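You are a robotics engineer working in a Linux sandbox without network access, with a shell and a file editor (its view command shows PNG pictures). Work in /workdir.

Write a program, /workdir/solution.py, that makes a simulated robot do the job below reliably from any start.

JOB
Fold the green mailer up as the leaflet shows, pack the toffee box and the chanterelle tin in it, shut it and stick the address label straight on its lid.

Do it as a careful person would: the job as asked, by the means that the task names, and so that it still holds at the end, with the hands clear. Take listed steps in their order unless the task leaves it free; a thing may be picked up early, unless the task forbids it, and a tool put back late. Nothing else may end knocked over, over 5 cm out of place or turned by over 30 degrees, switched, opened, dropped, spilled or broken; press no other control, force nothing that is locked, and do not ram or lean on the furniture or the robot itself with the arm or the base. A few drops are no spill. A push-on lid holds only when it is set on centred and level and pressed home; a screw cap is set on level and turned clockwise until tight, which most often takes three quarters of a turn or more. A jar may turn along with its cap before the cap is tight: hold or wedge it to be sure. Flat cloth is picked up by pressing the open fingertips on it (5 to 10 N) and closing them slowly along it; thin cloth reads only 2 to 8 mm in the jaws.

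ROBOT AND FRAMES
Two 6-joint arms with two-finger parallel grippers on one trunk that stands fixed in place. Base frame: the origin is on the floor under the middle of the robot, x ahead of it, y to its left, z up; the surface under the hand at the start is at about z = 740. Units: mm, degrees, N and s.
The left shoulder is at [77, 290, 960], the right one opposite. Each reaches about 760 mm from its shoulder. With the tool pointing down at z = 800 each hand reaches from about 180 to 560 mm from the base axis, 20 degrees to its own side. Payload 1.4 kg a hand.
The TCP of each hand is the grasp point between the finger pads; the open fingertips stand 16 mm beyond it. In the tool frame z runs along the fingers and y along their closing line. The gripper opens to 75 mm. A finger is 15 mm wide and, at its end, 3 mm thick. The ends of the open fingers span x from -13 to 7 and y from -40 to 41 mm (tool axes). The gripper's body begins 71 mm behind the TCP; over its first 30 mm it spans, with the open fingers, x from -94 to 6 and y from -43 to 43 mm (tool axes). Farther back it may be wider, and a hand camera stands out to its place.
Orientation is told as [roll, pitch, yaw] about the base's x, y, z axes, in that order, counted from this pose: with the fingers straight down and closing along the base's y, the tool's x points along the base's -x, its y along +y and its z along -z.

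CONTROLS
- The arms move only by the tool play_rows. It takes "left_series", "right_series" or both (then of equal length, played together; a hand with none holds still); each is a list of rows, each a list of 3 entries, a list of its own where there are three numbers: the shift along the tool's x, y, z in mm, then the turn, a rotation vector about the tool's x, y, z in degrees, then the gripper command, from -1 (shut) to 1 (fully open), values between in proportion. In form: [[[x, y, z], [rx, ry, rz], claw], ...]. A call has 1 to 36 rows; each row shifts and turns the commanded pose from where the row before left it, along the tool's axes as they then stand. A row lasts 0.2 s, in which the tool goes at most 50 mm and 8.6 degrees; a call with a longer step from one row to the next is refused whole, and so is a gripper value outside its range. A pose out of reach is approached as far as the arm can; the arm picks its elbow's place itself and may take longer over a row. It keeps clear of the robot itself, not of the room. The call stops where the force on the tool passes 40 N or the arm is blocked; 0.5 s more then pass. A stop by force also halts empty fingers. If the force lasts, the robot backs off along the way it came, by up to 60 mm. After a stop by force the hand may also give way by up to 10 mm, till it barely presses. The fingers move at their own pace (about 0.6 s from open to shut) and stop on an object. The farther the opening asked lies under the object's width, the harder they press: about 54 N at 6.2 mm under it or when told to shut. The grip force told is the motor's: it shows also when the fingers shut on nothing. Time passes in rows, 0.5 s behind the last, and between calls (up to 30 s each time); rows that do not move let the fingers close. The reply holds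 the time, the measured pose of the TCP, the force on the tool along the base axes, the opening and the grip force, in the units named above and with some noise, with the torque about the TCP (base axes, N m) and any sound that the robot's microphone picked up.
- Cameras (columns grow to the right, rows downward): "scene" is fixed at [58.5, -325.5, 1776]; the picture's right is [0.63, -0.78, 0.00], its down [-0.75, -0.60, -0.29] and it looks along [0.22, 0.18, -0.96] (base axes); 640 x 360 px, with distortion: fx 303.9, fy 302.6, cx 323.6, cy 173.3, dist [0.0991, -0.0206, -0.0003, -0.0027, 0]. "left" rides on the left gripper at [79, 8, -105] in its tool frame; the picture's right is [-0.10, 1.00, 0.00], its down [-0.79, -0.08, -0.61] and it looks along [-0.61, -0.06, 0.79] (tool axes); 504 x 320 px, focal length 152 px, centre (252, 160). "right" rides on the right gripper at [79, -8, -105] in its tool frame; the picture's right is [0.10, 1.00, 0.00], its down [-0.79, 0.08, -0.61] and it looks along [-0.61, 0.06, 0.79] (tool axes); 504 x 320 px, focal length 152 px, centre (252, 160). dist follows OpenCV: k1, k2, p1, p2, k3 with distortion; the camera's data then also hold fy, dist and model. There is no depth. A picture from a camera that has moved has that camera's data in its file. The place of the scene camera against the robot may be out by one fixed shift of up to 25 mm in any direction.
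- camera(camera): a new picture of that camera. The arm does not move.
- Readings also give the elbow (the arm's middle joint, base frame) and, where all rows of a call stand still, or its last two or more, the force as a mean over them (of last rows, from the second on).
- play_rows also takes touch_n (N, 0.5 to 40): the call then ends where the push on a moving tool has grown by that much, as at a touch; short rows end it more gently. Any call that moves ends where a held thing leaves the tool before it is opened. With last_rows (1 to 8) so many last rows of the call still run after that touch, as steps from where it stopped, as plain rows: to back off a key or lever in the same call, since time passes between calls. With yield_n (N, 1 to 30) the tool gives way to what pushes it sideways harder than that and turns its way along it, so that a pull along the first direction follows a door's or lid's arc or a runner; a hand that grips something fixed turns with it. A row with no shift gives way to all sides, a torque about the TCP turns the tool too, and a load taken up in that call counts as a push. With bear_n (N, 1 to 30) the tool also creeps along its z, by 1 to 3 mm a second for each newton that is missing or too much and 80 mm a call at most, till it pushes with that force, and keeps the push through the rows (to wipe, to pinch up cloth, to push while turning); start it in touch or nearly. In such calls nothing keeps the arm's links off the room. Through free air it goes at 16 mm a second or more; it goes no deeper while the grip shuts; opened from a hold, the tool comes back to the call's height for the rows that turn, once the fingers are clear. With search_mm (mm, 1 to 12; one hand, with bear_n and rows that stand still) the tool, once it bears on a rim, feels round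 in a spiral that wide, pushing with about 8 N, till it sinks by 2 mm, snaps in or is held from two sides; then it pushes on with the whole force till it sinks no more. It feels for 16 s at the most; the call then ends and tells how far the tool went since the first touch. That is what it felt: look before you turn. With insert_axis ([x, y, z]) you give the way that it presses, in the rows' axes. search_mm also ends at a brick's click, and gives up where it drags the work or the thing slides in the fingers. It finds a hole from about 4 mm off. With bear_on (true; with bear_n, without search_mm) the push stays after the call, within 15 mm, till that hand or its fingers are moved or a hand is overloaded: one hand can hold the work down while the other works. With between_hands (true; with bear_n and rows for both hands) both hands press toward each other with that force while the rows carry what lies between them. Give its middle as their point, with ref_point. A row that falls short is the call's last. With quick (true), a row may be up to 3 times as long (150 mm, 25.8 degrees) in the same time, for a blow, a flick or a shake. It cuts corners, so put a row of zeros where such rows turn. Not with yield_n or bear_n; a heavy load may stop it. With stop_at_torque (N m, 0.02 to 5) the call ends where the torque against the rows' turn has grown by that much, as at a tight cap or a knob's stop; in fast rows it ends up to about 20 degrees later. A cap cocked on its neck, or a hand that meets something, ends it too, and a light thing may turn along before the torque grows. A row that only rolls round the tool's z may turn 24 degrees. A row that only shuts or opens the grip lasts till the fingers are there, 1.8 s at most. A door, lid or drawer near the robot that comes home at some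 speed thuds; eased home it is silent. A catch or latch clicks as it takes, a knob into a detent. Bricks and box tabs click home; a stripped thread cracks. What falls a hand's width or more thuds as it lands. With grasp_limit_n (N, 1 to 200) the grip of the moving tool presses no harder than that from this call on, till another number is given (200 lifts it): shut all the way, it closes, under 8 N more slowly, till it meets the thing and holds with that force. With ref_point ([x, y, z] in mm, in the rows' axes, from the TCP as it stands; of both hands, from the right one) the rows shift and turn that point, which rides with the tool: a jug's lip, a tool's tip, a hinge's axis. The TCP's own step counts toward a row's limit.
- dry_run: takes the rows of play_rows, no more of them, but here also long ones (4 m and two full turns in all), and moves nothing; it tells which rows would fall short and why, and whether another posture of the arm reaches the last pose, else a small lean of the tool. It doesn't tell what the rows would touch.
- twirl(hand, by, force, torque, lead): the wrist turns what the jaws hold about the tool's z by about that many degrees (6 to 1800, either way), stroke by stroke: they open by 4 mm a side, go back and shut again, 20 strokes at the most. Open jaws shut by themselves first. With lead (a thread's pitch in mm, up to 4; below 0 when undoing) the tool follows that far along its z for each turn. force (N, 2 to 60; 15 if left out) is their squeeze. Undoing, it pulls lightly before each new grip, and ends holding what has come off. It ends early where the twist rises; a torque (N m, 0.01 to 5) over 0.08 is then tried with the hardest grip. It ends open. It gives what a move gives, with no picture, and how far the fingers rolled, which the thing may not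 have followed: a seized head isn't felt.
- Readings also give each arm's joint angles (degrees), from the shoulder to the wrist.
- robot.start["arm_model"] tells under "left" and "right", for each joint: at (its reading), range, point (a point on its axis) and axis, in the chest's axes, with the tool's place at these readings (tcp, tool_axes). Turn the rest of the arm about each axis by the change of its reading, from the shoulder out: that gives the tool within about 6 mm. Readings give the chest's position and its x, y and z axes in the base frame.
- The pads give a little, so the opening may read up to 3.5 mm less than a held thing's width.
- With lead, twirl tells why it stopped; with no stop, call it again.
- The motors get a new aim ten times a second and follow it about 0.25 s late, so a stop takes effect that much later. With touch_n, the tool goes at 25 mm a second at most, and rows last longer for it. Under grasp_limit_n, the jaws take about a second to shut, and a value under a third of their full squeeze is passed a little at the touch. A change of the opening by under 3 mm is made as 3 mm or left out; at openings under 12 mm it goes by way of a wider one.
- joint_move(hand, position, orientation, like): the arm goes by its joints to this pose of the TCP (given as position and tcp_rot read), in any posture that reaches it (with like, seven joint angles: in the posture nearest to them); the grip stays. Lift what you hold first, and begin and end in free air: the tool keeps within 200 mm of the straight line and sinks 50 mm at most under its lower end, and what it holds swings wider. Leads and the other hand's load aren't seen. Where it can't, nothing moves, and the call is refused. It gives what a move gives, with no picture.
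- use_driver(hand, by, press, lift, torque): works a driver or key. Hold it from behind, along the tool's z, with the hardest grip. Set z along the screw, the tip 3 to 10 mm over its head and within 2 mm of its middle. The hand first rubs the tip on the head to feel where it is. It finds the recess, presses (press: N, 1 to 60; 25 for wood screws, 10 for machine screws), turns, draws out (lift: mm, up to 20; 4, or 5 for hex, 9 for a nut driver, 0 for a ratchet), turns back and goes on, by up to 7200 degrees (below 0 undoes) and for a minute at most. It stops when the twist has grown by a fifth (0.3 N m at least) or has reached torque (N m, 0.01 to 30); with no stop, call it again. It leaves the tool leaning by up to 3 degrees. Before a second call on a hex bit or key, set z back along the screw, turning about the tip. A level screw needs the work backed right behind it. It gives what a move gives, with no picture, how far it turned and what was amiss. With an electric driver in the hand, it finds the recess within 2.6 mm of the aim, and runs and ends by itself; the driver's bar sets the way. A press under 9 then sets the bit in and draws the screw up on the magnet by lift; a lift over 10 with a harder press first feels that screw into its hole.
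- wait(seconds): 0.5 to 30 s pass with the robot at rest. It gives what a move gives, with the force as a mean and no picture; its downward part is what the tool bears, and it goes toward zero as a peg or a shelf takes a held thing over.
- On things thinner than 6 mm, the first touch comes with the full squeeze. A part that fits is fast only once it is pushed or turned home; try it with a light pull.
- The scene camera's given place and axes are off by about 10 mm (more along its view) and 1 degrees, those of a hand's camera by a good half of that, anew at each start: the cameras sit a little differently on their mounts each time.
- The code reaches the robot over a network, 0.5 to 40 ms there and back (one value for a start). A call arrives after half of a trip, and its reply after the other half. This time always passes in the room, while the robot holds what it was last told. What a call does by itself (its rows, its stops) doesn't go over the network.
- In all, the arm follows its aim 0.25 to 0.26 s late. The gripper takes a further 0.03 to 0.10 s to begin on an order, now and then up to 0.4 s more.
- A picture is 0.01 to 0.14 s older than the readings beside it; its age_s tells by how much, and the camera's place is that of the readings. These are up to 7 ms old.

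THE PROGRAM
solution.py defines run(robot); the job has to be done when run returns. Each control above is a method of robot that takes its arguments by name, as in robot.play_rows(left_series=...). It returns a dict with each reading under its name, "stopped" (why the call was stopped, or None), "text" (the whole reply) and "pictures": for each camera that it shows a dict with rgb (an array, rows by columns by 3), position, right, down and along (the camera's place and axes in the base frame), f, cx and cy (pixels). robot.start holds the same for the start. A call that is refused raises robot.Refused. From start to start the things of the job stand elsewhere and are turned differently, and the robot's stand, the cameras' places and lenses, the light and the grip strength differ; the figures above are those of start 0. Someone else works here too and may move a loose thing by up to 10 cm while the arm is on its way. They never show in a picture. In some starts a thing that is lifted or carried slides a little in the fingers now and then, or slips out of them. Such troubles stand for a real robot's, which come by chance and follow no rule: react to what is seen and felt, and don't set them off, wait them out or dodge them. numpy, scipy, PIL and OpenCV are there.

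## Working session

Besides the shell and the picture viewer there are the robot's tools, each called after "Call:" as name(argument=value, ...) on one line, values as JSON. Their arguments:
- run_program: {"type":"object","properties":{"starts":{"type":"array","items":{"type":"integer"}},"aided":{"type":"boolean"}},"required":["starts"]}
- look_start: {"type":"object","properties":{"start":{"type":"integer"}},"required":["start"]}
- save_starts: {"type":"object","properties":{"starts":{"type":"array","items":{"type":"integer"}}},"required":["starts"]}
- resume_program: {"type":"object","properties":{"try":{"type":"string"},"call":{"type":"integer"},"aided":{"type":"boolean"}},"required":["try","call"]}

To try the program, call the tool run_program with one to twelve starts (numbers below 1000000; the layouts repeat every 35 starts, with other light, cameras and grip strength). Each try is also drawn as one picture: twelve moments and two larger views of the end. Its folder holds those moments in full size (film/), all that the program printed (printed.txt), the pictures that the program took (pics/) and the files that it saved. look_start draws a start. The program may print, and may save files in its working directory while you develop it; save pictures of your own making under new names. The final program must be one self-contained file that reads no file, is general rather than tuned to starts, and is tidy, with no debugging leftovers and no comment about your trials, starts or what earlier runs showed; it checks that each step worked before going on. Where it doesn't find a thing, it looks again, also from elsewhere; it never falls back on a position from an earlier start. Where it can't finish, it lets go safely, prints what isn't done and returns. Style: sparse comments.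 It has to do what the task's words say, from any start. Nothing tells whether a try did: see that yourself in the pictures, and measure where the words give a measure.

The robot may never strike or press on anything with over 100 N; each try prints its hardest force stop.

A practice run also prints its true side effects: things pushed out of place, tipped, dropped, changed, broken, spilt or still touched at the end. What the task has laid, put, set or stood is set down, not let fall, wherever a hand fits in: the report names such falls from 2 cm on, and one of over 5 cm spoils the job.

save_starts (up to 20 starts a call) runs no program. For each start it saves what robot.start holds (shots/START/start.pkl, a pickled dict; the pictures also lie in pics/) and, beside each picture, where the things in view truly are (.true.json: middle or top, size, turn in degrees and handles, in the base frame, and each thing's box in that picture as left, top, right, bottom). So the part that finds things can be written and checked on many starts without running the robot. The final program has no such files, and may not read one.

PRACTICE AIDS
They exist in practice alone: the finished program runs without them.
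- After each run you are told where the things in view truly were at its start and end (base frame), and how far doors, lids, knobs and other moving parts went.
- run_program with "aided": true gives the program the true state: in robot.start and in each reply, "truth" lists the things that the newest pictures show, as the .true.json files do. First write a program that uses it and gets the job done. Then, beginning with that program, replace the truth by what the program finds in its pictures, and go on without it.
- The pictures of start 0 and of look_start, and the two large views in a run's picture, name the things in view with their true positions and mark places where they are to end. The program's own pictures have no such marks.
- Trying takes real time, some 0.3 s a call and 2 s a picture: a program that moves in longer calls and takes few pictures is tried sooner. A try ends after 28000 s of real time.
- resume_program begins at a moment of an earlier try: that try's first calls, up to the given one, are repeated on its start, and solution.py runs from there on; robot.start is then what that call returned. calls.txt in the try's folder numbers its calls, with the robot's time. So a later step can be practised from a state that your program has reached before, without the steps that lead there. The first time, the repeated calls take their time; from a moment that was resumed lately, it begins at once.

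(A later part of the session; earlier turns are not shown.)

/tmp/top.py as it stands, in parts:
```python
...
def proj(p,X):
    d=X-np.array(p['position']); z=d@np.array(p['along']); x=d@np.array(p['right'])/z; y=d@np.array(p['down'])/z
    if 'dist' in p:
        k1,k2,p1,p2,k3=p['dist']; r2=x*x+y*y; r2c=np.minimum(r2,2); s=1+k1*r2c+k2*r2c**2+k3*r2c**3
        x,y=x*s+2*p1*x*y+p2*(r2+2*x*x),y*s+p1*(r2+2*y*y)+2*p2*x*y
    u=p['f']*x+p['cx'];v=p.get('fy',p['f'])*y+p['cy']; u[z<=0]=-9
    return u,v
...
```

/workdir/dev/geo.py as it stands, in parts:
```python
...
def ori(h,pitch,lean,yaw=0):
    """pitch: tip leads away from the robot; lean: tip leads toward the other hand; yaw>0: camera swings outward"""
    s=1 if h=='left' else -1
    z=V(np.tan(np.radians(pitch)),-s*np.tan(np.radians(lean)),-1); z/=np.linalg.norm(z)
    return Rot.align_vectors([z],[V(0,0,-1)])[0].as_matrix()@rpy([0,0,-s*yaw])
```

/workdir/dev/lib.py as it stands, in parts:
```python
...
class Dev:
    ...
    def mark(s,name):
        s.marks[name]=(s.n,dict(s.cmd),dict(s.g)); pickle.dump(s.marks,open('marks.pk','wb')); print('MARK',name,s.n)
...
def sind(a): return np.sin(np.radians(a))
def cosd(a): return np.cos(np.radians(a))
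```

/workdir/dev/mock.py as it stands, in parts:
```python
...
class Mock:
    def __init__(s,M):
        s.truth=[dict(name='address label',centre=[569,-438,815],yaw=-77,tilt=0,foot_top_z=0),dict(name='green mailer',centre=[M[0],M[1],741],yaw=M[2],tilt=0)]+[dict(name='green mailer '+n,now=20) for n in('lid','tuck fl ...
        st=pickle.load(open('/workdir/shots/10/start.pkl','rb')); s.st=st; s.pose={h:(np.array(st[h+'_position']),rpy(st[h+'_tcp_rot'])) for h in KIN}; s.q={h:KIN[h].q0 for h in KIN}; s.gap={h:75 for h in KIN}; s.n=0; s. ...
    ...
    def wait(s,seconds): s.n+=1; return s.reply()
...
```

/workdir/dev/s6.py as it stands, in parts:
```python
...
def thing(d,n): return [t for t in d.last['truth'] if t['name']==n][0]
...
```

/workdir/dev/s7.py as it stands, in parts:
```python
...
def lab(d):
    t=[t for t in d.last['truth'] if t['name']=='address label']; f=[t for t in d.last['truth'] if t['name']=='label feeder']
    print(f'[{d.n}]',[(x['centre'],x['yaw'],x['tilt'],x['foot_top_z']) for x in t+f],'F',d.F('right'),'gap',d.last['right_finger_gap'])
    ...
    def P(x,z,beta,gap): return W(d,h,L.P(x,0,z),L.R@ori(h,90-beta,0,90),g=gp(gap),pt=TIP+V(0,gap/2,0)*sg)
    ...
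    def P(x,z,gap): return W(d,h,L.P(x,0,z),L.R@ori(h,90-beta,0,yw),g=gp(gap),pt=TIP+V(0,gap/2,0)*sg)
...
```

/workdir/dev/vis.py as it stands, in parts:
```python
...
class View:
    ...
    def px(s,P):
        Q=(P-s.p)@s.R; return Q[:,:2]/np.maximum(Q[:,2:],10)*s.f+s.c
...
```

Call:
resume_program(try="059_start10", call=214, aided=true)

```text
start 10: the program crashed; ended at 441 s after 8 calls; force stops 0; side effects: none; picture: runs/061_start10/film.png
truly, at the start (base frame, mm): green mailer middle [448.0, 16.0, 741.0], turned -179.0 degrees; toffee box middle [595.0, 214.0, 749.0], turned -37.0 degrees; green mailer inside top [448.0, 12.0, 743.0], turned -179.0 degrees; chanterelle tin middle [458.0, 313.0, 749.0], turned -46.0 degrees; address label middle [569.0, -438.0, 815.0], turned -77.0 degrees; green mailer right back ear middle [334.0, -70.0, 741.0], turned to 0.0 degrees (shut 90.0, open 0.0); green mailer right lid wing middle [345.0, -158.0, 741.0], turned to 0.0 degrees (shut 90.0, open 0.0); green mailer right outer wall middle [324.0, 15.0, 741.0], turned to -0.0 degrees (shut 90.0, open 0.0); green mailer right wall top middle [290.0, 15.0, 741.0], turned to -0.0 degrees (shut 90.0, open 0.0); green mailer right inner wall middle [256.0, 14.0, 741.0], turned to -0.0 degrees (shut 90.0, open 0.0); green mailer back wall middle [448.0, -71.0, 741.0], turned to -0.0 degrees (shut 90.0, open 0.0); green mailer lid middle [449.0, -156.0, 741.0], turned to -0.0 degrees (shut 90.0, open 0.0); green mailer right front ear middle [332.0, 101.0, 741.0], turned to -0.0 degrees (shut 90.0, open 0.0); green mailer tuck flap middle [450.0, -238.0, 741.0], turned to -0.0 degrees (shut 90.0, open 0.0); green mailer front wall middle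 [447.0, 103.0, 741.0], turned to 0.0 degrees (shut 90.0, open 0.0); green mailer left lid wing middle [554.0, -156.0, 741.0], turned to 0.0 degrees (shut 90.0, open 0.0)
truly, at the end (base frame, mm): chanterelle tin middle [396.0, -17.0, 770.0], turned -79.0 degrees; address label middle [569.0, -438.0, 815.0], turned -77.0 degrees; green mailer left wall top middle [382.0, 71.0, 803.0], turned to 87.4 degrees (shut 90.0, open 0.0); green mailer left outer wall middle [381.0, 74.0, 772.0], turned to 89.6 degrees (shut 90.0, open 0.0); green mailer left lid wing middle [384.0, 58.0, 779.0], turned to 103.2 degrees (shut 90.0, open 0.0); green mailer left inner wall middle [383.0, 67.0, 773.0], turned to 91.9 degrees (shut 90.0, open 0.0); green mailer lid middle [396.0, -18.0, 801.0], turned to 90.4 degrees (shut 90.0, open 0.0); green mailer right wall top middle [410.0, -107.0, 803.0], turned to 84.0 degrees (shut 90.0, open 0.0); green mailer tuck flap middle [347.0, -26.0, 773.0], turned to 97.9 degrees (shut 90.0, open 0.0); green mailer front wall middle [340.0, -27.0, 772.0], turned to 89.4 degrees (shut 90.0, open 0.0); green mailer right outer wall middle [411.0, -110.0, 772.0], turned to 89.5 degrees (shut 90.0, open 0.0); green mailer right inner wall middle [410.0, -103.0, 773.0], turned to 95.3 degrees (shut 90.0, open 0.0); green mailer right back ear middle [490.0, -103.0, 771.0], turned to -70.0 degrees (shut 90.0, open 0.0); green mailer right lid wing middle [409.0, -95.0, 779.0], turned to 99.6 degrees (shut 90.0, open 0.0); label feeder middle [594.0, -432.0, 777.0], turned -77.0 degrees
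truly, parts that move: green mailer right back ear turns from 90 (shut) to 0 (open) degrees: 0 at the start, -70 to 0 on the way, -70 at the end; green mailer right lid wing turns from 90 (shut) to 0 (open) degrees: 0 at the start, 0 to 99.7 on the way, 99.6 at the end; green mailer right outer wall turns from 90 (shut) to 0 (open) degrees: -0 at the start, -0 to 89.5 on the way, 89.5 at the end; green mailer right wall top turns from 90 (shut) to 0 (open) degrees: -0 at the start, -0 to 84 on the way, 84 at the end; green mailer right inner wall turns from 90 (shut) to 0 (open) degrees: -0 at the start, -0 to 95.3 on the way, 95.3 at the end; green mailer back wall turns from 90 (shut) to 0 (open) degrees: -0 at the start, -0 to 91.3 on the way, 91.3 at the end; green mailer lid turns from 90 (shut) to 0 (open) degrees: -0 at the start, -0 to 91.5 on the way, 90.4 at the end; green mailer right front ear turns from 90 (shut) to 0 (open) degrees: -0 at the start, -0 to -0 on the way, -0 at the end
M[396, -18, 741] -81 t? l=90
Traceback (most recent call last):
  File "solution.py", line 3, in run
    d=Dev(robot,(59,'shut')); d.only=['l']; d.pic('scene'); M=MF(d); mv(d,'right',W(d,'right',V(450,-280,930),ori('right',10,10,0))); twist(d,M,Frame((410,-30),-15)); d.pic('scene'); peel(d); lay(d)
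                                                                                                                                                                                       ~~~~^^^
  File "<string>", line 15, in peel
  File "<string>", line 2, in thing
IndexError: list index out of range
```

```bash
cd /workdir; cat >> dev/s7.py <<'E'
def lay(d,beta=65,yw=90,Z0=3):
    h='right'; H='left'; M=MF(d); M.c=M.P(40,0,Z0)
    R=M.R@ori(h,90-beta,0,yw); P=lambda v,z,R=R,gap=0,u=-19:W(d,h,M.P(v,u,z),R,g=gp(gap))
    d.jgo(H,*W(d,H,V(380,250,900),ori(H,10,10,0)))
    d.jgo(h,*P(15,125)); d.pic('scene'); t=thing(d,'address label'); lab(d); c=M.R.T@(V(*t['centre'])-M.c); far=c+57*V(cosd(t['tilt']),0,-sind(t['tilt'])); print('far',far)
    e=V(57,-19,0)-far; v0,u0,z0=15+e[0],-19+e[1],125+e[2]
    mv(d,h,P(v0,z0+8,u=u0),P(v0,z0-3,u=u0),step=5); d.pic('scene','a'); lab(d); d.mark('touch')
    for k,(dv,z) in enumerate(((-10,75),(-24,53),(-36,32),(-44,17))):
        mv(d,h,P(v0+dv,z,u=u0),step=6); d.pic('scene',f'b{k}'); lab(d)
    d.mark('laid')
    Q=lambda v,z,F=0:W(d,H,M.P(v,-19,z),M.R@ori(H,10,45,0),(0,0,-F))
    d.jgo(H,*Q(60,60)); mv(d,H,Q(40,10),Q(40,0,8),step=8); d.pic('scene','c'); lab(d)
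    mv(d,h,P(v0-44,17,u=u0,gap=20)); d.pic('scene','d'); lab(d); mv(d,h,P(v0-60,17,u=u0,gap=20),P(v0-90,70,u=u0,gap=20),P(v0-70,100,u=-150,gap=20),step=6); d.pic('scene','e'); lab(d); d.mark('away')
    mv(d,H,Q(-50,0,8),step=10); mv(d,H,Q(-50,40),W(d,H,V(380,250,900),ori(H,10,10,0))); d.pic('scene','f'); lab(d)
E
cat > solution.py <<'E'
exec(open('/workdir/dev/s7.py').read())
def run(robot):
    d=Dev(robot,(60,'e')); d.only=['l']; lay(d)
E
sed -i "s/centre=\[569,-438,815\],yaw=-77,tilt=0/centre=[465,-20,820],yaw=-85,tilt=68/" dev/mock.py; python3 dev/mock.py 390 -7 -85
```

```text
!! 34 {} hands 4
!! 35 {} hands 1
!! 37 {} hands 1
!! 39 {} hands 2
ok 44
```

```bash
cd /workdir; sed -i "s/M.R@ori(H,10,45,0),(0,0,-F)/M.R@ori(H,0,50,90),(0,0,-F)/" dev/s7.py; python3 dev/mock.py 390 -7 -85
```

```text
!! 34 {} hands 28
!! 35 {} hands 4
!! 37 {} hands 4
!! 39 {} hands 9
ok 44
```

```bash
cd /workdir; python3 - <<'E'
s=open('/workdir/dev/s7.py').read()
i=s.rindex("    Q=lambda")
s=s[:i]+"""    mv(d,h,P(v0-44,17,u=u0,gap=16)); d.pic('scene','c'); lab(d); mv(d,h,P(v0-60,14,u=u0,gap=16),step=4); d.pic('scene','d'); lab(d); mv(d,h,P(v0-90,14,u=u0,gap=16),P(v0-100,70,u=u0,gap=16),step=6); d.pic('scene','e'); lab(d); d.mark('away')
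    d.wait(5); d.pic('scene'); lab(d)
"""
open('/workdir/dev/s7.py','w').write(s)
E
python3 dev/mock.py 390 -7 -85
```

```text
ok 41
```

Call:
resume_program(try="060_start28", call=20, aided=true)

```text
start 28: the program ran to its end; ended at 43 s after 21 calls; force stops 0; side effects: parcel label is still touched; picture: runs/062_start28/film.png
truly, at the start (base frame, mm): green mailer middle [390.0, -7.0, 741.0], turned -85.0 degrees; toffee box middle [438.0, 402.0, 749.0], turned 180.0 degrees; green mailer inside top [394.0, -7.0, 743.0], turned -85.0 degrees; chanterelle tin middle [559.0, 314.0, 749.0], turned 11.0 degrees; address label middle [548.0, -293.0, 815.0], turned -81.0 degrees; green mailer left inner wall middle [374.0, 183.0, 741.0], turned to 0.0 degrees (shut 90.0, open 0.0); green mailer right front ear middle [314.0, -129.0, 741.0], turned to -0.0 degrees (shut 90.0, open 0.0); green mailer left wall top middle [377.0, 150.0, 741.0], turned to 0.0 degrees (shut 90.0, open 0.0); green mailer left outer wall middle [380.0, 117.0, 741.0], turned to -0.0 degrees (shut 90.0, open 0.0); green mailer front wall middle [304.0, -14.0, 741.0], turned to 0.0 degrees (shut 90.0, open 0.0); green mailer right outer wall middle [400.0, -131.0, 741.0], turned to -0.0 degrees (shut 90.0, open 0.0); green mailer right wall top middle [403.0, -164.0, 741.0], turned to 0.0 degrees (shut 90.0, open 0.0); green mailer left back ear middle [466.0, 115.0, 741.0], turned to 0.0 degrees (shut 90.0, open 0.0); green mailer left front ear middle [295.0, 100.0, 741.0], turned to -0.0 degrees (shut 90.0, open 0.0); green mailer right inner wall middle [406.0, -198.0, 741.0], turned to 0.0 degrees (shut 90.0, open 0.0); green mailer right back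 ear middle [485.0, -114.0, 741.0], turned to 0.0 degrees (shut 90.0, open 0.0)
truly, at the end (base frame, mm): green mailer middle [292.0, -4.0, 745.0], turned -96.0 degrees; toffee box middle [438.0, 402.0, 749.0], turned 180.0 degrees; green mailer inside top [296.0, -5.0, 747.0], turned -96.0 degrees; chanterelle tin middle [559.0, 314.0, 749.0], turned 11.0 degrees; address label middle [375.0, -37.0, 787.0], turned -98.0 degrees; green mailer back wall middle [379.0, -13.0, 750.0], turned to -0.0 degrees (shut 90.0, open 0.0); green mailer right back ear middle [366.0, -127.0, 750.0], turned to 0.1 degrees (shut 90.0, open 0.0); green mailer lid middle [463.0, -21.0, 755.0], turned to 0.0 degrees (shut 90.0, open 0.0); green mailer right outer wall middle [280.0, -128.0, 746.0], turned to 0.0 degrees (shut 90.0, open 0.0); green mailer right lid wing middle [454.0, -125.0, 755.0], turned to 0.1 degrees (shut 90.0, open 0.0); green mailer left back ear middle [389.0, 102.0, 749.0], turned to 0.0 degrees (shut 90.0, open 0.0); green mailer right wall top middle [277.0, -161.0, 746.0], turned to 0.0 degrees (shut 90.0, open 0.0); green mailer front wall middle [206.0, 4.0, 740.0], turned to 0.0 degrees (shut 90.0, open 0.0); green mailer left outer wall middle [304.0, 119.0, 745.0], turned to 0.2 degrees (shut 90.0, open 0.0); green mailer left lid wing middle [474.0, 83.0, 754.0], turned to 0.0 degrees (shut 90.0, open 0.0); green mailer right front ear middle [196.0, -110.0, 741.0], turned to 0.1 degrees (shut 90.0, open 0.0)
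truly, parts that move: green mailer left inner wall turns from 90 (shut) to 0 (open) degrees: 0 at the start, 0 to 0 on the way, -0 at the end; green mailer right front ear turns from 90 (shut) to 0 (open) degrees: -0 at the start, -0 to 0.1 on the way, 0.1 at the end; green mailer left wall top turns from 90 (shut) to 0 (open) degrees: 0 at the start, 0 to 0 on the way, 0 at the end; green mailer left outer wall turns from 90 (shut) to 0 (open) degrees: -0 at the start, -0 to 0.2 on the way, 0.2 at the end; green mailer front wall turns from 90 (shut) to 0 (open) degrees: 0 at the start, 0 to 0 on the way, 0 at the end; green mailer right outer wall turns from 90 (shut) to 0 (open) degrees: -0 at the start, -0 to 0.1 on the way, 0 at the end; green mailer right wall top turns from 90 (shut) to 0 (open) degrees: 0 at the start, 0 to 0 on the way, 0 at the end; green mailer left back ear turns from 90 (shut) to 0 (open) degrees: 0 at the start, 0 to 0 on the way, 0 at the end
[23] [([453.0, -13.0, 832.0], -87.0, 71, [777.0, 887.0])] F [-2.3 -3.2  0.2] gap 0.3
far [ 40.8 -11.5  35.1]
[25] [([474.0, -21.0, 796.0], -87.0, 65, [743.0, 850.0])] F [0.  1.4 1. ] gap 0.3
MARK touch 25
[27] [([476.0, -24.0, 789.0], -87.0, 54, [743.0, 835.0])] F [1.1 1.2 0.6] gap 0.3
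[29] [([469.0, -25.0, 779.0], -87.0, 39, [743.0, 815.0])] F [2.1 1.  0.7] gap 0.3
[31] [([462.0, -26.0, 768.0], -87.0, 21, [743.0, 794.0])] F [0.1 0.5 1.7] gap 0.3
[33] [([457.0, -27.0, 761.0], -88.0, 1, [743.0, 778.0])] F [ 1.  -0.7  1.1] gap 0.3
MARK laid 33
[35] [([453.0, -28.0, 758.0], -88.0, 1, [743.0, 774.0])] F [ 1.2  1.4 -0.5] gap 16.2
[37] [([441.0, -30.0, 756.0], -88.0, 18, [743.0, 769.0])] F [ 3.1  2.4 -1.5] gap 16.2
[39] [([374.0, -38.0, 787.0], -98.0, 86, [751.0, 824.0])] F [ 0.4 -0.8 -2.6] gap 16.2
MARK away 39
[41] [([375.0, -37.0, 787.0], -98.0, 85, [751.0, 824.0])] F [ 1.9 -0.1 -2.5] gap 16.2
```

```bash
cd /workdir; python3 dev/view.py last 1.3 4 '[a-e]*_scene@230,60,470,260'
```

```text
/workdir/runs/062_start28 8 (520, 1248, 3)
```

View /tmp/a.png

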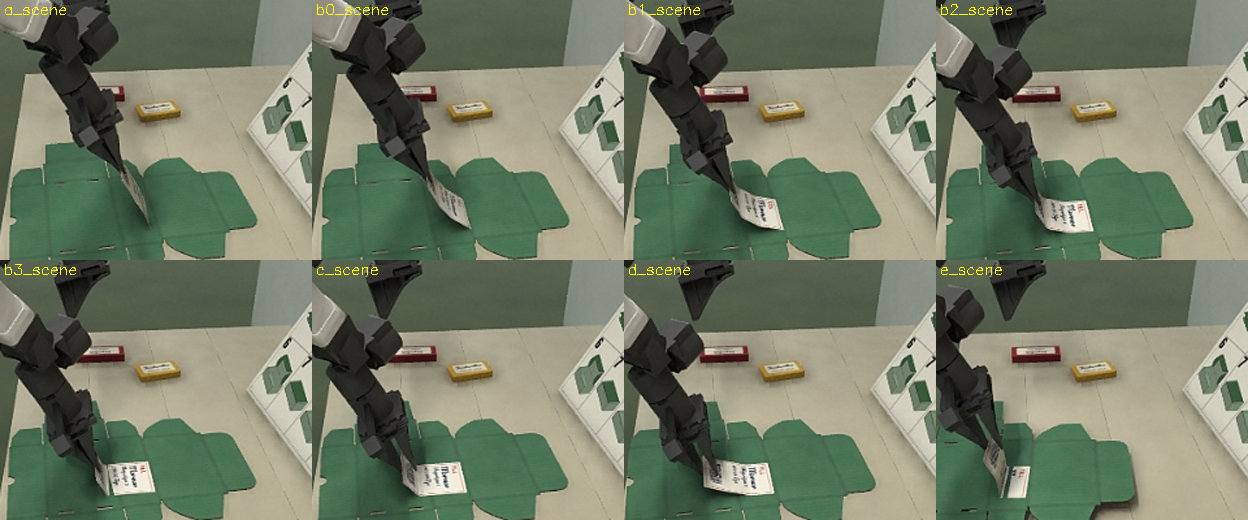

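```bash
cd /workdir; cat >> dev/s7.py <<'E'
def off(d):
    h='right'; H='left'; M=MF(d); M.c=M.P(40,0,3); p,R=d.cmd[h]
    Q=lambda v,z,F=0,u=75:W(d,H,M.P(v,u,z),M.R@ori(H,10,50,90),(0,0,-F))
    d.jgo(H,*Q(30,50)); mv(d,H,Q(30,10),Q(30,0,15),step=8)
    mv(d,h,(p,R,gp(16)))
    for i,(v,z) in enumerate(((-14,-6),(-22,-8),(-28,-8),(-36,-8),(-46,-8),(-60,-8))):
        mv(d,h,(p+M.R@V(v,0,z),R,gp(16)),step=3); d.wait(1); d.pic('scene',f'a{i}'); lab(d)
    mv(d,h,(p+M.R@V(-70,-100,80),R,-1)); d.pic('scene','b'); lab(d)
    mv(d,H,Q(30,30),Q(45,30,0,-19),Q(45,0,8,-19),Q(-50,0,8,-19),Q(-50,40,0,-19),step=10); d.jgo(H,*W(d,H,V(380,250,900),ori(H,10,10,0))); d.pic('scene','c'); lab(d)
E
cat > solution.py <<'E'
exec(open('/workdir/dev/s7.py').read())
def run(robot):
    d=Dev(robot,(62,'laid')); d.only=['l']; off(d)
E
python3 dev/mock.py 390 -7 -85
```

```text
!! 34 {} hands 15
!! 35 {} hands 2
!! 36 {} hands 10
!! 37 {} hands 10
!! 40 {} hands 9
!! 43 {} hands 9
!! 46 {} hands 9
!! 49 {} hands 10
!! 52 {} hands 14
!! 58 {} hands 12
!! 59 {} hands 21
ok 60
```

```bash
cd /workdir; sed -i "s/Q=lambda v,z,F=0,u=75:W(d,H,M.P(v,u,z),M.R@ori(H,10,50,90)/Q=lambda v,z,F=0,u=85:W(d,H,M.P(v,u,z),M.R@ori(H,0,55,90)/; s/d.jgo(H,\*Q(30,50)); mv(d,H,Q(30,10),Q(30,0,15),step=8)/d.jgo(H,*Q(50,50,0,130)); mv(d,H,Q(45,10),Q(45,0,15),step=8)/; s/V(-70,-100,80)/V(-70,-200,80)/; s/mv(d,H,Q(30,30),/mv(d,H,Q(45,30),/" dev/s7.py; python3 dev/mock.py 390 -7 -85
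```

```text
!! 35 {} hands 26
!! 36 {} hands 30
!! 37 {} hands 30
!! 40 {} hands 31
ok 60
```

Call:
resume_program(try="062_start28", call=33, aided=true)

```text
start 28: the program ran to its end; ended at 71 s after 27 calls; force stops 0; side effects: none; picture: runs/063_start28/film.png
truly, at the start (base frame, mm): green mailer middle [390.0, -7.0, 741.0], turned -85.0 degrees; toffee box middle [438.0, 402.0, 749.0], turned 180.0 degrees; green mailer inside top [394.0, -7.0, 743.0], turned -85.0 degrees; chanterelle tin middle [559.0, 314.0, 749.0], turned 11.0 degrees; address label middle [548.0, -293.0, 815.0], turned -81.0 degrees; green mailer left inner wall middle [374.0, 183.0, 741.0], turned to 0.0 degrees (shut 90.0, open 0.0); green mailer right front ear middle [314.0, -129.0, 741.0], turned to -0.0 degrees (shut 90.0, open 0.0); green mailer left wall top middle [377.0, 150.0, 741.0], turned to 0.0 degrees (shut 90.0, open 0.0); green mailer left outer wall middle [380.0, 117.0, 741.0], turned to -0.0 degrees (shut 90.0, open 0.0); green mailer front wall middle [304.0, -14.0, 741.0], turned to 0.0 degrees (shut 90.0, open 0.0); green mailer right outer wall middle [400.0, -131.0, 741.0], turned to -0.0 degrees (shut 90.0, open 0.0); green mailer right wall top middle [403.0, -164.0, 741.0], turned to 0.0 degrees (shut 90.0, open 0.0); green mailer left back ear middle [466.0, 115.0, 741.0], turned to 0.0 degrees (shut 90.0, open 0.0); green mailer left front ear middle [295.0, 100.0, 741.0], turned to -0.0 degrees (shut 90.0, open 0.0); green mailer right inner wall middle [406.0, -198.0, 741.0], turned to 0.0 degrees (shut 90.0, open 0.0); green mailer right back ear middle [485.0, -114.0, 741.0], turned to 0.0 degrees (shut 90.0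, open 0.0)
truly, at the end (base frame, mm): green mailer middle [388.0, -14.0, 742.0], turned -86.0 degrees; toffee box middle [438.0, 402.0, 749.0], turned 180.0 degrees; green mailer inside top [392.0, -14.0, 743.0], turned -86.0 degrees; chanterelle tin middle [559.0, 314.0, 749.0], turned 11.0 degrees; address label middle [447.0, -33.0, 743.0], turned -88.0 degrees; green mailer right inner wall middle [401.0, -204.0, 742.0], turned to -0.0 degrees (shut 90.0, open 0.0); green mailer right wall top middle [399.0, -171.0, 742.0], turned to -0.0 degrees (shut 90.0, open 0.0); green mailer right outer wall middle [397.0, -138.0, 742.0], turned to 0.1 degrees (shut 90.0, open 0.0); green mailer right front ear middle [311.0, -135.0, 742.0], turned to 0.1 degrees (shut 90.0, open 0.0); green mailer left inner wall middle [374.0, 177.0, 742.0], turned to -0.0 degrees (shut 90.0, open 0.0); green mailer left wall top middle [376.0, 144.0, 742.0], turned to -0.0 degrees (shut 90.0, open 0.0); green mailer right back ear middle [481.0, -122.0, 742.0], turned to 0.1 degrees (shut 90.0, open 0.0); green mailer left outer wall middle [379.0, 110.0, 742.0], turned to 0.0 degrees (shut 90.0, open 0.0); green mailer left back ear middle [465.0, 107.0, 742.0], turned to 0.0 degrees (shut 90.0, open 0.0); label feeder middle [574.0, -289.0, 777.0], turned -82.0 degrees; green mailer left front ear middle [294.0, 95.0, 742.0], turned to 0.0 degrees (shut 90.0, open 0.0)
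truly, parts that move: green mailer left inner wall turns from 90 (shut) to 0 (open) degrees: 0 at the start, 0 to 0 on the way, -0 at the end; green mailer right front ear turns from 90 (shut) to 0 (open) degrees: -0 at the start, -0 to 0.1 on the way, 0.1 at the end; green mailer left wall top turns from 90 (shut) to 0 (open) degrees: 0 at the start, 0 to 0 on the way, -0 at the end; green mailer left outer wall turns from 90 (shut) to 0 (open) degrees: -0 at the start, -0 to -0 on the way, 0 at the end; green mailer front wall turns from 90 (shut) to 0 (open) degrees: 0 at the start, 0 to 0 on the way, 0 at the end; green mailer right outer wall turns from 90 (shut) to 0 (open) degrees: -0 at the start, -0 to 0.1 on the way, 0.1 at the end; green mailer right wall top turns from 90 (shut) to 0 (open) degrees: 0 at the start, 0 to 0 on the way, -0 at the end; green mailer left back ear turns from 90 (shut) to 0 (open) degrees: 0 at the start, 0 to 0.1 on the way, 0 at the end
[39] [([448.0, -28.0, 751.0], -88.0, 7, [743.0, 759.0])] F [ 1.4  1.3 -1.3] gap 16.2
[42] [([447.0, -28.0, 743.0], -88.0, 0, [743.0, 744.0])] F [ 1.5  0.8 -0.6] gap 16.2
[45] [([447.0, -28.0, 743.0], -88.0, 0, [743.0, 744.0])] F [ 1.9  1.6 -0.7] gap 16.2
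[48] [([447.0, -28.0, 743.0], -88.0, 0, [743.0, 744.0])] F [ 1.7  0.6 -1.6] gap 16.2
[51] [([447.0, -28.0, 743.0], -88.0, 0, [743.0, 744.0])] F [ 1.2  2.6 -1.8] gap 16.2
[54] [([447.0, -28.0, 743.0], -88.0, 0, [743.0, 744.0])] F [ 1.5  1.6 -1.2] gap 16.2
[56] [([447.0, -28.0, 743.0], -88.0, 0, [743.0, 744.0])] F [ 2.6  1.2 -1. ] gap 0.0
[60] [([447.0, -33.0, 743.0], -88.0, 0, [743.0, 744.0]), ([574.0, -289.0, 777.0], -82.0, 0, [740.0, 815.0])] F [ 1.1 -0.3 -0.1] gap 0.0
```

```bash
cd /workdir; python3 dev/view.py last 1.6 4 '[a-e]*_scene@270,110,450,240'
```

```text
/workdir/runs/063_start28 8 (416, 1152, 3)
```

View /tmp/a.png

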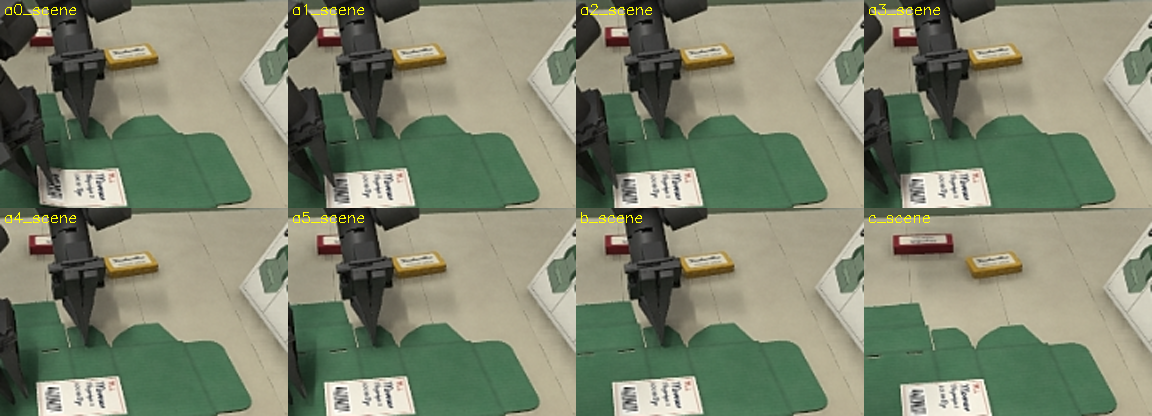

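```bash
cd /workdir
cat /tmp/c6.py; cat /tmp/top.py
```

```text
exec(open('/workdir/dev/vis.py').read())
from scipy.optimize import least_squares
OB=pickle.load(open('/tmp/ob.pk','rb')); rv=lambda x:Rot.from_rotvec(x,degrees=True).as_matrix()
np.set_printoptions(precision=2)
NS=4; NG=20
def un(x): return x[:NG],x[NG:NG+NS*6].reshape(NS,6),x[NG+NS*6:].reshape(NS,2,-1)
def cam(G,S,H,o):
    g,w,e=o['g'],o['w'],o['e']
    sag=V(0,G[0]*g[1]+G[1]*w[1]+G[2]*e[1],G[3]*g[2]+G[4]*w[2],G[5]*g[3],G[6]*g[4],G[7]*g[5])/300+V(0,0,0,G[8],G[9],G[10])*np.tanh(g/10)
    dq=np.radians(H[:6]+sag*(1+H[12])); p=o['tp']+dq@np.cross(o['A'],o['tp']-o['PP']); Rt=o['tR']
    for i in range(5,-1,-1): Rt=Rot.from_rotvec(dq[i]*o['A'][i]).as_matrix()@Rt
    return p,Rt,p+Rt@(o['cp']+H[6:9]),Rt@rv(H[9:12])@o['cR']
def one(x,o):
    G,S,H=un(x); S=S[o['si']]; H=H[o['si'],o['hi']]; _,_,p,Rc=cam(G,S,H,o)
    Q=((o['P']*V(1+G[14]/100,1+G[14]/100,1))@(rv(V(S[4],S[5],S[2]))@o['R']).T+o['c']+V(S[0],S[1],S[3])-p)@Rc; u=Q[:,:2]/Q[:,2:]; u=u*(1+(G[11]+H[13])/100+G[12]/100*(u*u).sum(1,keepdims=True))
    return ((u*o['f']+o['cc']-o['q'])*o['n']).sum(1)+G[13]
for name,sg,ss,sh in (('joint',[3]*8+[1e-3]*3+[1e-3]*2+[1,1e-3],[1,1,.6,1e-3,1e-3,1e-3],[1e-3,1e-3]),('+back,f',[3]*8+[1]*3+[2]*2+[1,1e-3],[1,1,.6,1e-3,1e-3,1e-3],[1e-3,1e-3]),('+stand',[3]*8+[1]*3+[2]*2+[1,1e-3],[1,1,.6,5,1,1],[1e-3,1e-3]),('+fs',[3]*8+[1]*3+[2]*2+[1,1],[1,1,.6,5,1,1],[.5,2])):
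    sig=np.r_[sg,[1e-3]*(NG-len(sg)),ss*NS,([3]*6+[5]*3+[.6]*3+sh)*(2*NS)]
    r=least_squares(lambda x:np.r_[np.concatenate([one(x,o) for o in OB]),2*x/sig],np.zeros(len(sig)),x_scale=sig,max_nfev=6); G,S,H=un(r.x)
    print(name,'rms %.2f'%np.sqrt(np.mean(r.fun[:-len(sig)]**2)),G[:15]); print(S); 
print(H.reshape(8,-1))
import pickle,sys,cv2,numpy as np
def proj(p,X):
    d=X-np.array(p['position']); z=d@np.array(p['along']); x=d@np.array(p['right'])/z; y=d@np.array(p['down'])/z
    if 'dist' in p:
        k1,k2,p1,p2,k3=p['dist']; r2=x*x+y*y; r2c=np.minimum(r2,2); s=1+k1*r2c+k2*r2c**2+k3*r2c**3
        x,y=x*s+2*p1*x*y+p2*(r2+2*x*x),y*s+p1*(r2+2*y*y)+2*p2*x*y
    u=p['f']*x+p['cx'];v=p.get('fy',p['f'])*y+p['cy']; u[z<=0]=-9
    return u,v
ims=[]
res=3.2
for st in sys.argv[1:]:
    s=pickle.load(open(f'/workdir/shots/{st}/start.pkl','rb')); p=s['pictures']['scene']
    xs=np.arange(1000,0,-res);ys=np.arange(750,-750,-res);X,Y=np.meshgrid(xs,ys,indexing='ij')
    u,v=proj(p,np.dstack([X,Y,0*X+740]))
    im=cv2.remap(p['rgb'][:,:,::-1],u.astype('f4'),v.astype('f4'),cv2.INTER_LINEAR)
    for x in range(200,1000,200): cv2.line(im,(0,int((1000-x)/res)),(2000,int((1000-x)/res)),(255,255,0),1)
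    for y in range(-600,700,300): cv2.line(im,(int((750-y)/res),0),(int((750-y)/res),999),(255,255,0),1)
    cv2.putText(im,st,(5,20),0,.7,(0,255,255),2); ims.append(im)
while len(ims)%4: ims.append(ims[0]*0)
cv2.imwrite('/tmp/a.png',np.vstack([np.hstack(ims[i:i+4]) for i in range(0,len(ims),4)]))
```

```bash
cd /workdir; time python3 /tmp/c6.py; grep -n "g=\|w=\|e=" /tmp/c5.py | cut -c1-400
```

```text
joint rms 0.71 [ 1.   -1.74  1.7   0.37  0.99  0.28  1.3   1.99  0.    0.    0.   -0.   -0.   -0.29  0.  ]
[[ -4.93  -5.31  -0.93  -0.     0.     0.  ]
 [  7.77   7.87   1.09  -0.    -0.     0.  ]
 [-16.54  -1.52  -0.51   0.     0.     0.  ]
 [ -6.41  -7.73  -0.99   0.     0.     0.  ]]
+back,f rms 0.70 [ 0.63 -1.35  1.64  1.18  0.09 -0.37  0.6   0.03  0.04  0.07  0.07 -0.38 -0.14 -0.26  0.  ]
[[ -4.59  -5.03  -0.91  -0.     0.     0.  ]
 [  8.16   8.15   1.1   -0.    -0.     0.  ]
 [-16.26  -1.2   -0.49   0.     0.     0.  ]
 [ -6.15  -7.71  -1.     0.     0.     0.  ]]
+stand rms 0.58 [-0.22  1.13 -0.26  1.16 -1.5   0.54  1.72 -1.41  0.04  0.08  0.11 -0.1  -0.15 -0.33  0.  ]
[[ -4.82  -5.34  -0.95  -6.71   0.12   1.23]
 [  7.18   7.64   1.09  -7.98  -0.11   1.43]
 [-15.49  -0.11  -0.27  -4.04   0.29   1.21]
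 [ -5.84  -7.34  -0.96  -1.33   0.09   0.55]]
+fs rms 0.67 [-0.49  0.91 -0.08  1.68 -1.92  0.1   0.87 -1.16  0.09  0.11  0.04  0.01 -0.07 -0.46  0.83]
[[ -2.79  -4.48  -0.92  -8.42   0.15   1.09]
 [  8.5    7.02   1.04  -9.    -0.14   1.34]
 [-13.57  -0.15  -0.19  -5.57   0.29   1.12]
 [ -3.13  -7.14  -0.93  -2.94   0.06   0.39]]
[[ 0.44  0.01  0.89 -1.3  -0.09  1.94  1.83  1.13  3.49  0.08  0.02 -0.1   0.37  0.41]
 [-0.25  0.48  0.75 -0.34  1.08 -0.62  1.61 -1.6  -0.63 -0.08  0.48 -0.05 -0.31 -0.52]
 [-1.55  0.68  0.16 -1.04 -1.11 -0.96 -9.28  1.1   0.25  0.07 -0.29 -0.07  0.09  0.09]
 [ 0.39  1.51 -0.22 -3.79 -0.57  4.91  8.69 -1.77 -9.7  -0.21  0.09  0.17 -1.13 -0.11]
 [-0.18  0.63 -0.03  3.21 -0.11  1.74  1.98  0.31 -0.83 -0.43 -0.56 -0.2  -0.12  0.59]
 [-0.02 -0.23  0.98  1.79  0.49  0.44  2.2  -0.79  5.15 -0.39  0.21  0.02  0.06 -0.06]
 [ 1.15 -0.04  0.02 -0.4   0.63  0.12 -4.19 -7.14  1.4   0.04  0.28  0.17 -0.19 -0.25]
 [-2.    0.32 -0.2   3.08 -2.37 -1.66  4.96  3.91 -3.94  0.06 -0.31 -0.15  0.05 -0.13]]
17:            g=lev(tp+tR@V(-30,0,-90)); w=lev(PP[4]); e=lev(PP[2])
18:            OB.append(dict(si=si,hi=hi,c=c,R=R,f=v.f,cc=v.c,tp=tp,tR=tR,cp=tR.T@(v.p-tp),cR=tR.T@v.R,PP=PP,A=A,g=g,w=w,e=e,P=P[ok],q=(q+n*d[:,None])[ok],n=n[ok],own=np.sqrt(np.mean(d[ok]**2)),fk=p0-tp,qq=qq))
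real	1m24.431s
user	1m31.286s
sys	0m0.832s
```

```bash
cd /workdir; cat > /tmp/top2.py <<'E'
import pickle,sys,cv2,numpy as np
exec(open('/tmp/top.py').read().split('ims=[]')[0])
ims=[];res=5
for st in range(35):
    s=pickle.load(open(f'/workdir/shots/{st}/start.pkl','rb')); p=s['pictures']['scene']
    xs=np.arange(900,100,-res);ys=np.arange(550,-500,-res);X,Y=np.meshgrid(xs,ys,indexing='ij')
    u,v=proj(p,np.dstack([X,Y,0*X+740]))
    im=cv2.remap(p['rgb'][:,:,::-1],u.astype('f4'),v.astype('f4'),cv2.INTER_LINEAR)
    for x in (200,400,600,800): im[int((900-x)/res),::4]=(255,0,0)
    im[::4,110]=(255,0,0)
    cv2.putText(im,str(st),(5,20),0,.7,(0,255,255),2); ims.append(im)
cv2.imwrite('/tmp/a.png',np.vstack([np.hstack(ims[i:i+7]) for i in range(0,len(ims),7)]))
E
python3 /tmp/top2.py
```

```text
(no output)
```

View /tmp/a.png

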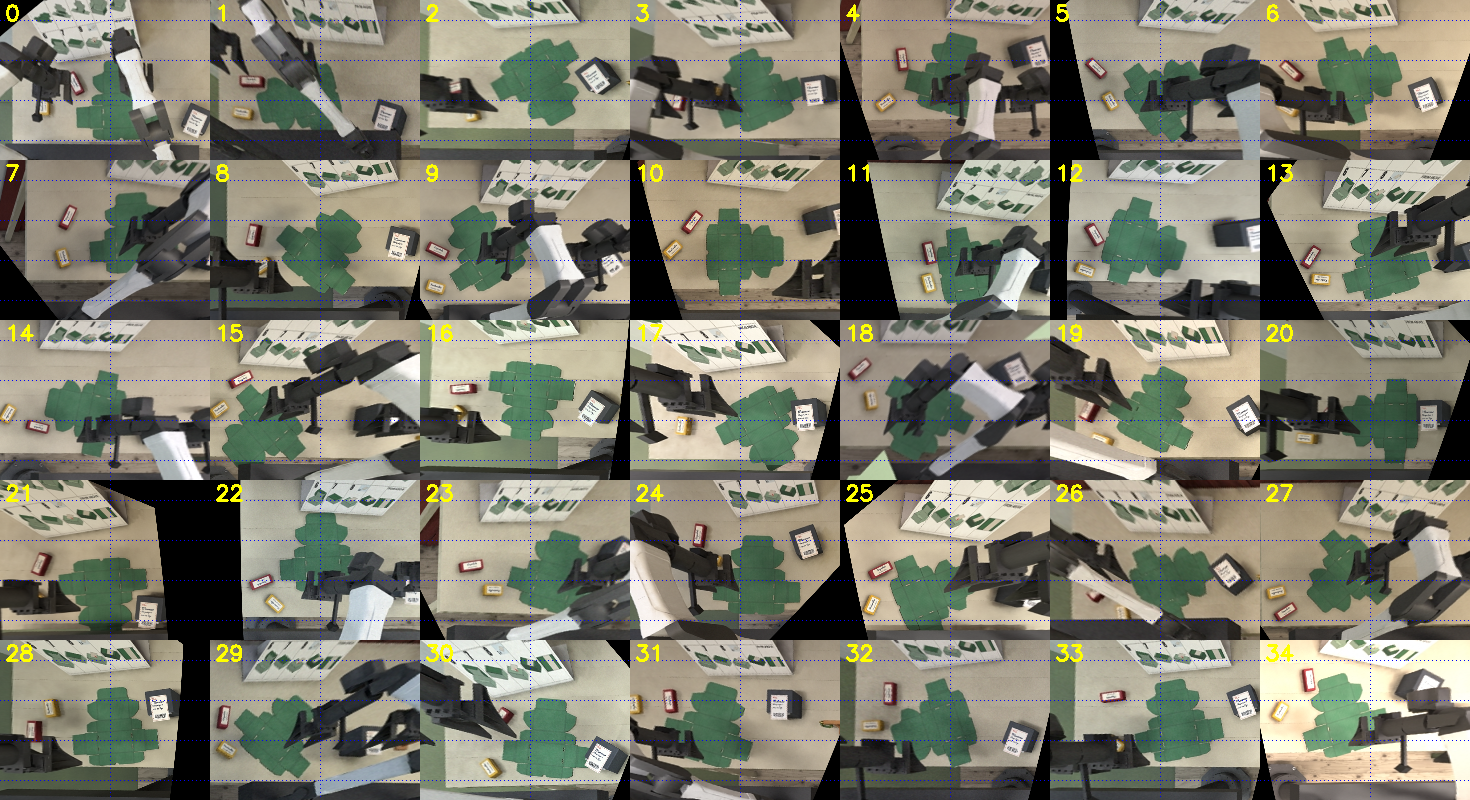

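```bash
cd /workdir; cat > /tmp/ft.py <<'E'
exec(open('/workdir/dev/vis.py').read())
out=[]
for st in (3,10,20,27):
  s=pickle.load(open(f'shots/{st}/start.pkl','rb')); row=[]
  for h in('left','right'):
    v=View(s['pictures'][h]); p=np.array(s[h+'_position']); R=rpy(s[h+'_tcp_rot'])
    for sg in(-1,1):
        P=np.array([(6.5,sg*37.5,16),(6.5,sg*40,16),(-3.5,sg*37.5,16),(7,sg*37.5,-20),(7,sg*48,-20)]); q=v.px(P@R.T+p); c=np.round(q[0]).astype(int)
        im=cv2.resize(v.rgb[c[1]-18:c[1]+26,c[0]-22:c[0]+22,::-1],None,fx=5,fy=5,interpolation=cv2.INTER_NEAREST)
        for k in q: cv2.circle(im,tuple(((k-c+[22.5,18.5])*5).astype(int).tolist()),2,(0,0,255),-1)
        row.append(im)
  out.append(np.hstack(row))
cv2.imwrite('/tmp/a.png',np.vstack(out[:3]))
c=pickle.load(open('runs/048_start10/cal.pk','rb')); print(type(c),len(c)); e=c[0] if isinstance(c,list) else c; print(type(e), e.keys() if hasattr(e,'keys') else [type(x) for x in e])
print(open('runs/048_start10/solution.py').read())
E
python3 /tmp/ft.py
```

```text
<class 'dict'> 3
<class 'dict'> dict_keys(['out', 'start', 'M'])
exec(open('/workdir/dev/s4.py').read())
def run(robot):
    d=Dev(robot); d.lax=1; d.pic('scene'); M=MF(d); c=M.P(60,0,0); rng=np.random.default_rng(1); out=[]
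    park={h:(V(300,SG[h]*380,950),rpy([0,-10,0])) for h in SG}
    for h in SG:
        d.jgo(OTHER[h],*park[OTHER[h]],-1); n=0
        while n<18:
            o=(rng.uniform(-5,40),rng.uniform(-15,50),rng.choice([0,0,0,-30,45,90])); R=ori(h,*o)
            p=V(rng.uniform(340,560),SG[h]*rng.uniform(-40,220),rng.uniform(800,930))
            if d.kin[h].ik(p,R)[1]<6: continue
            C=np.vstack(list(cloud(p,R).values()))
            if C[:,2].min()<775 or (C[C[:,1]<-130][:,2]<835).any() or (C[C[:,0]<190][:,2]<920).any(): continue
            cam=p+R@V(79,0,-105); al=R@V(-.85,0,.2)*0+R@V(-.3,0,.95); w=(c-cam)/np.linalg.norm(c-cam)
            if w@al<0.8: continue
            d.jgo(h,p,R,-1); still(d,h,1); pic=d.pic(h); n+=1
            out.append(dict(h=h,pic=pic,read={k:v for k,v in d.last.items() if k not in('pictures','truth','text')},truth=d.truth))
            d.cmd[h]=d.cmd[h]; mv(d,h,up(d,h,max(10,880-p[2])))
    pickle.dump(dict(out=out,start={k:v for k,v in robot.start.items()},M=(M.c,M.R)),open('cal.pk','wb'))
```

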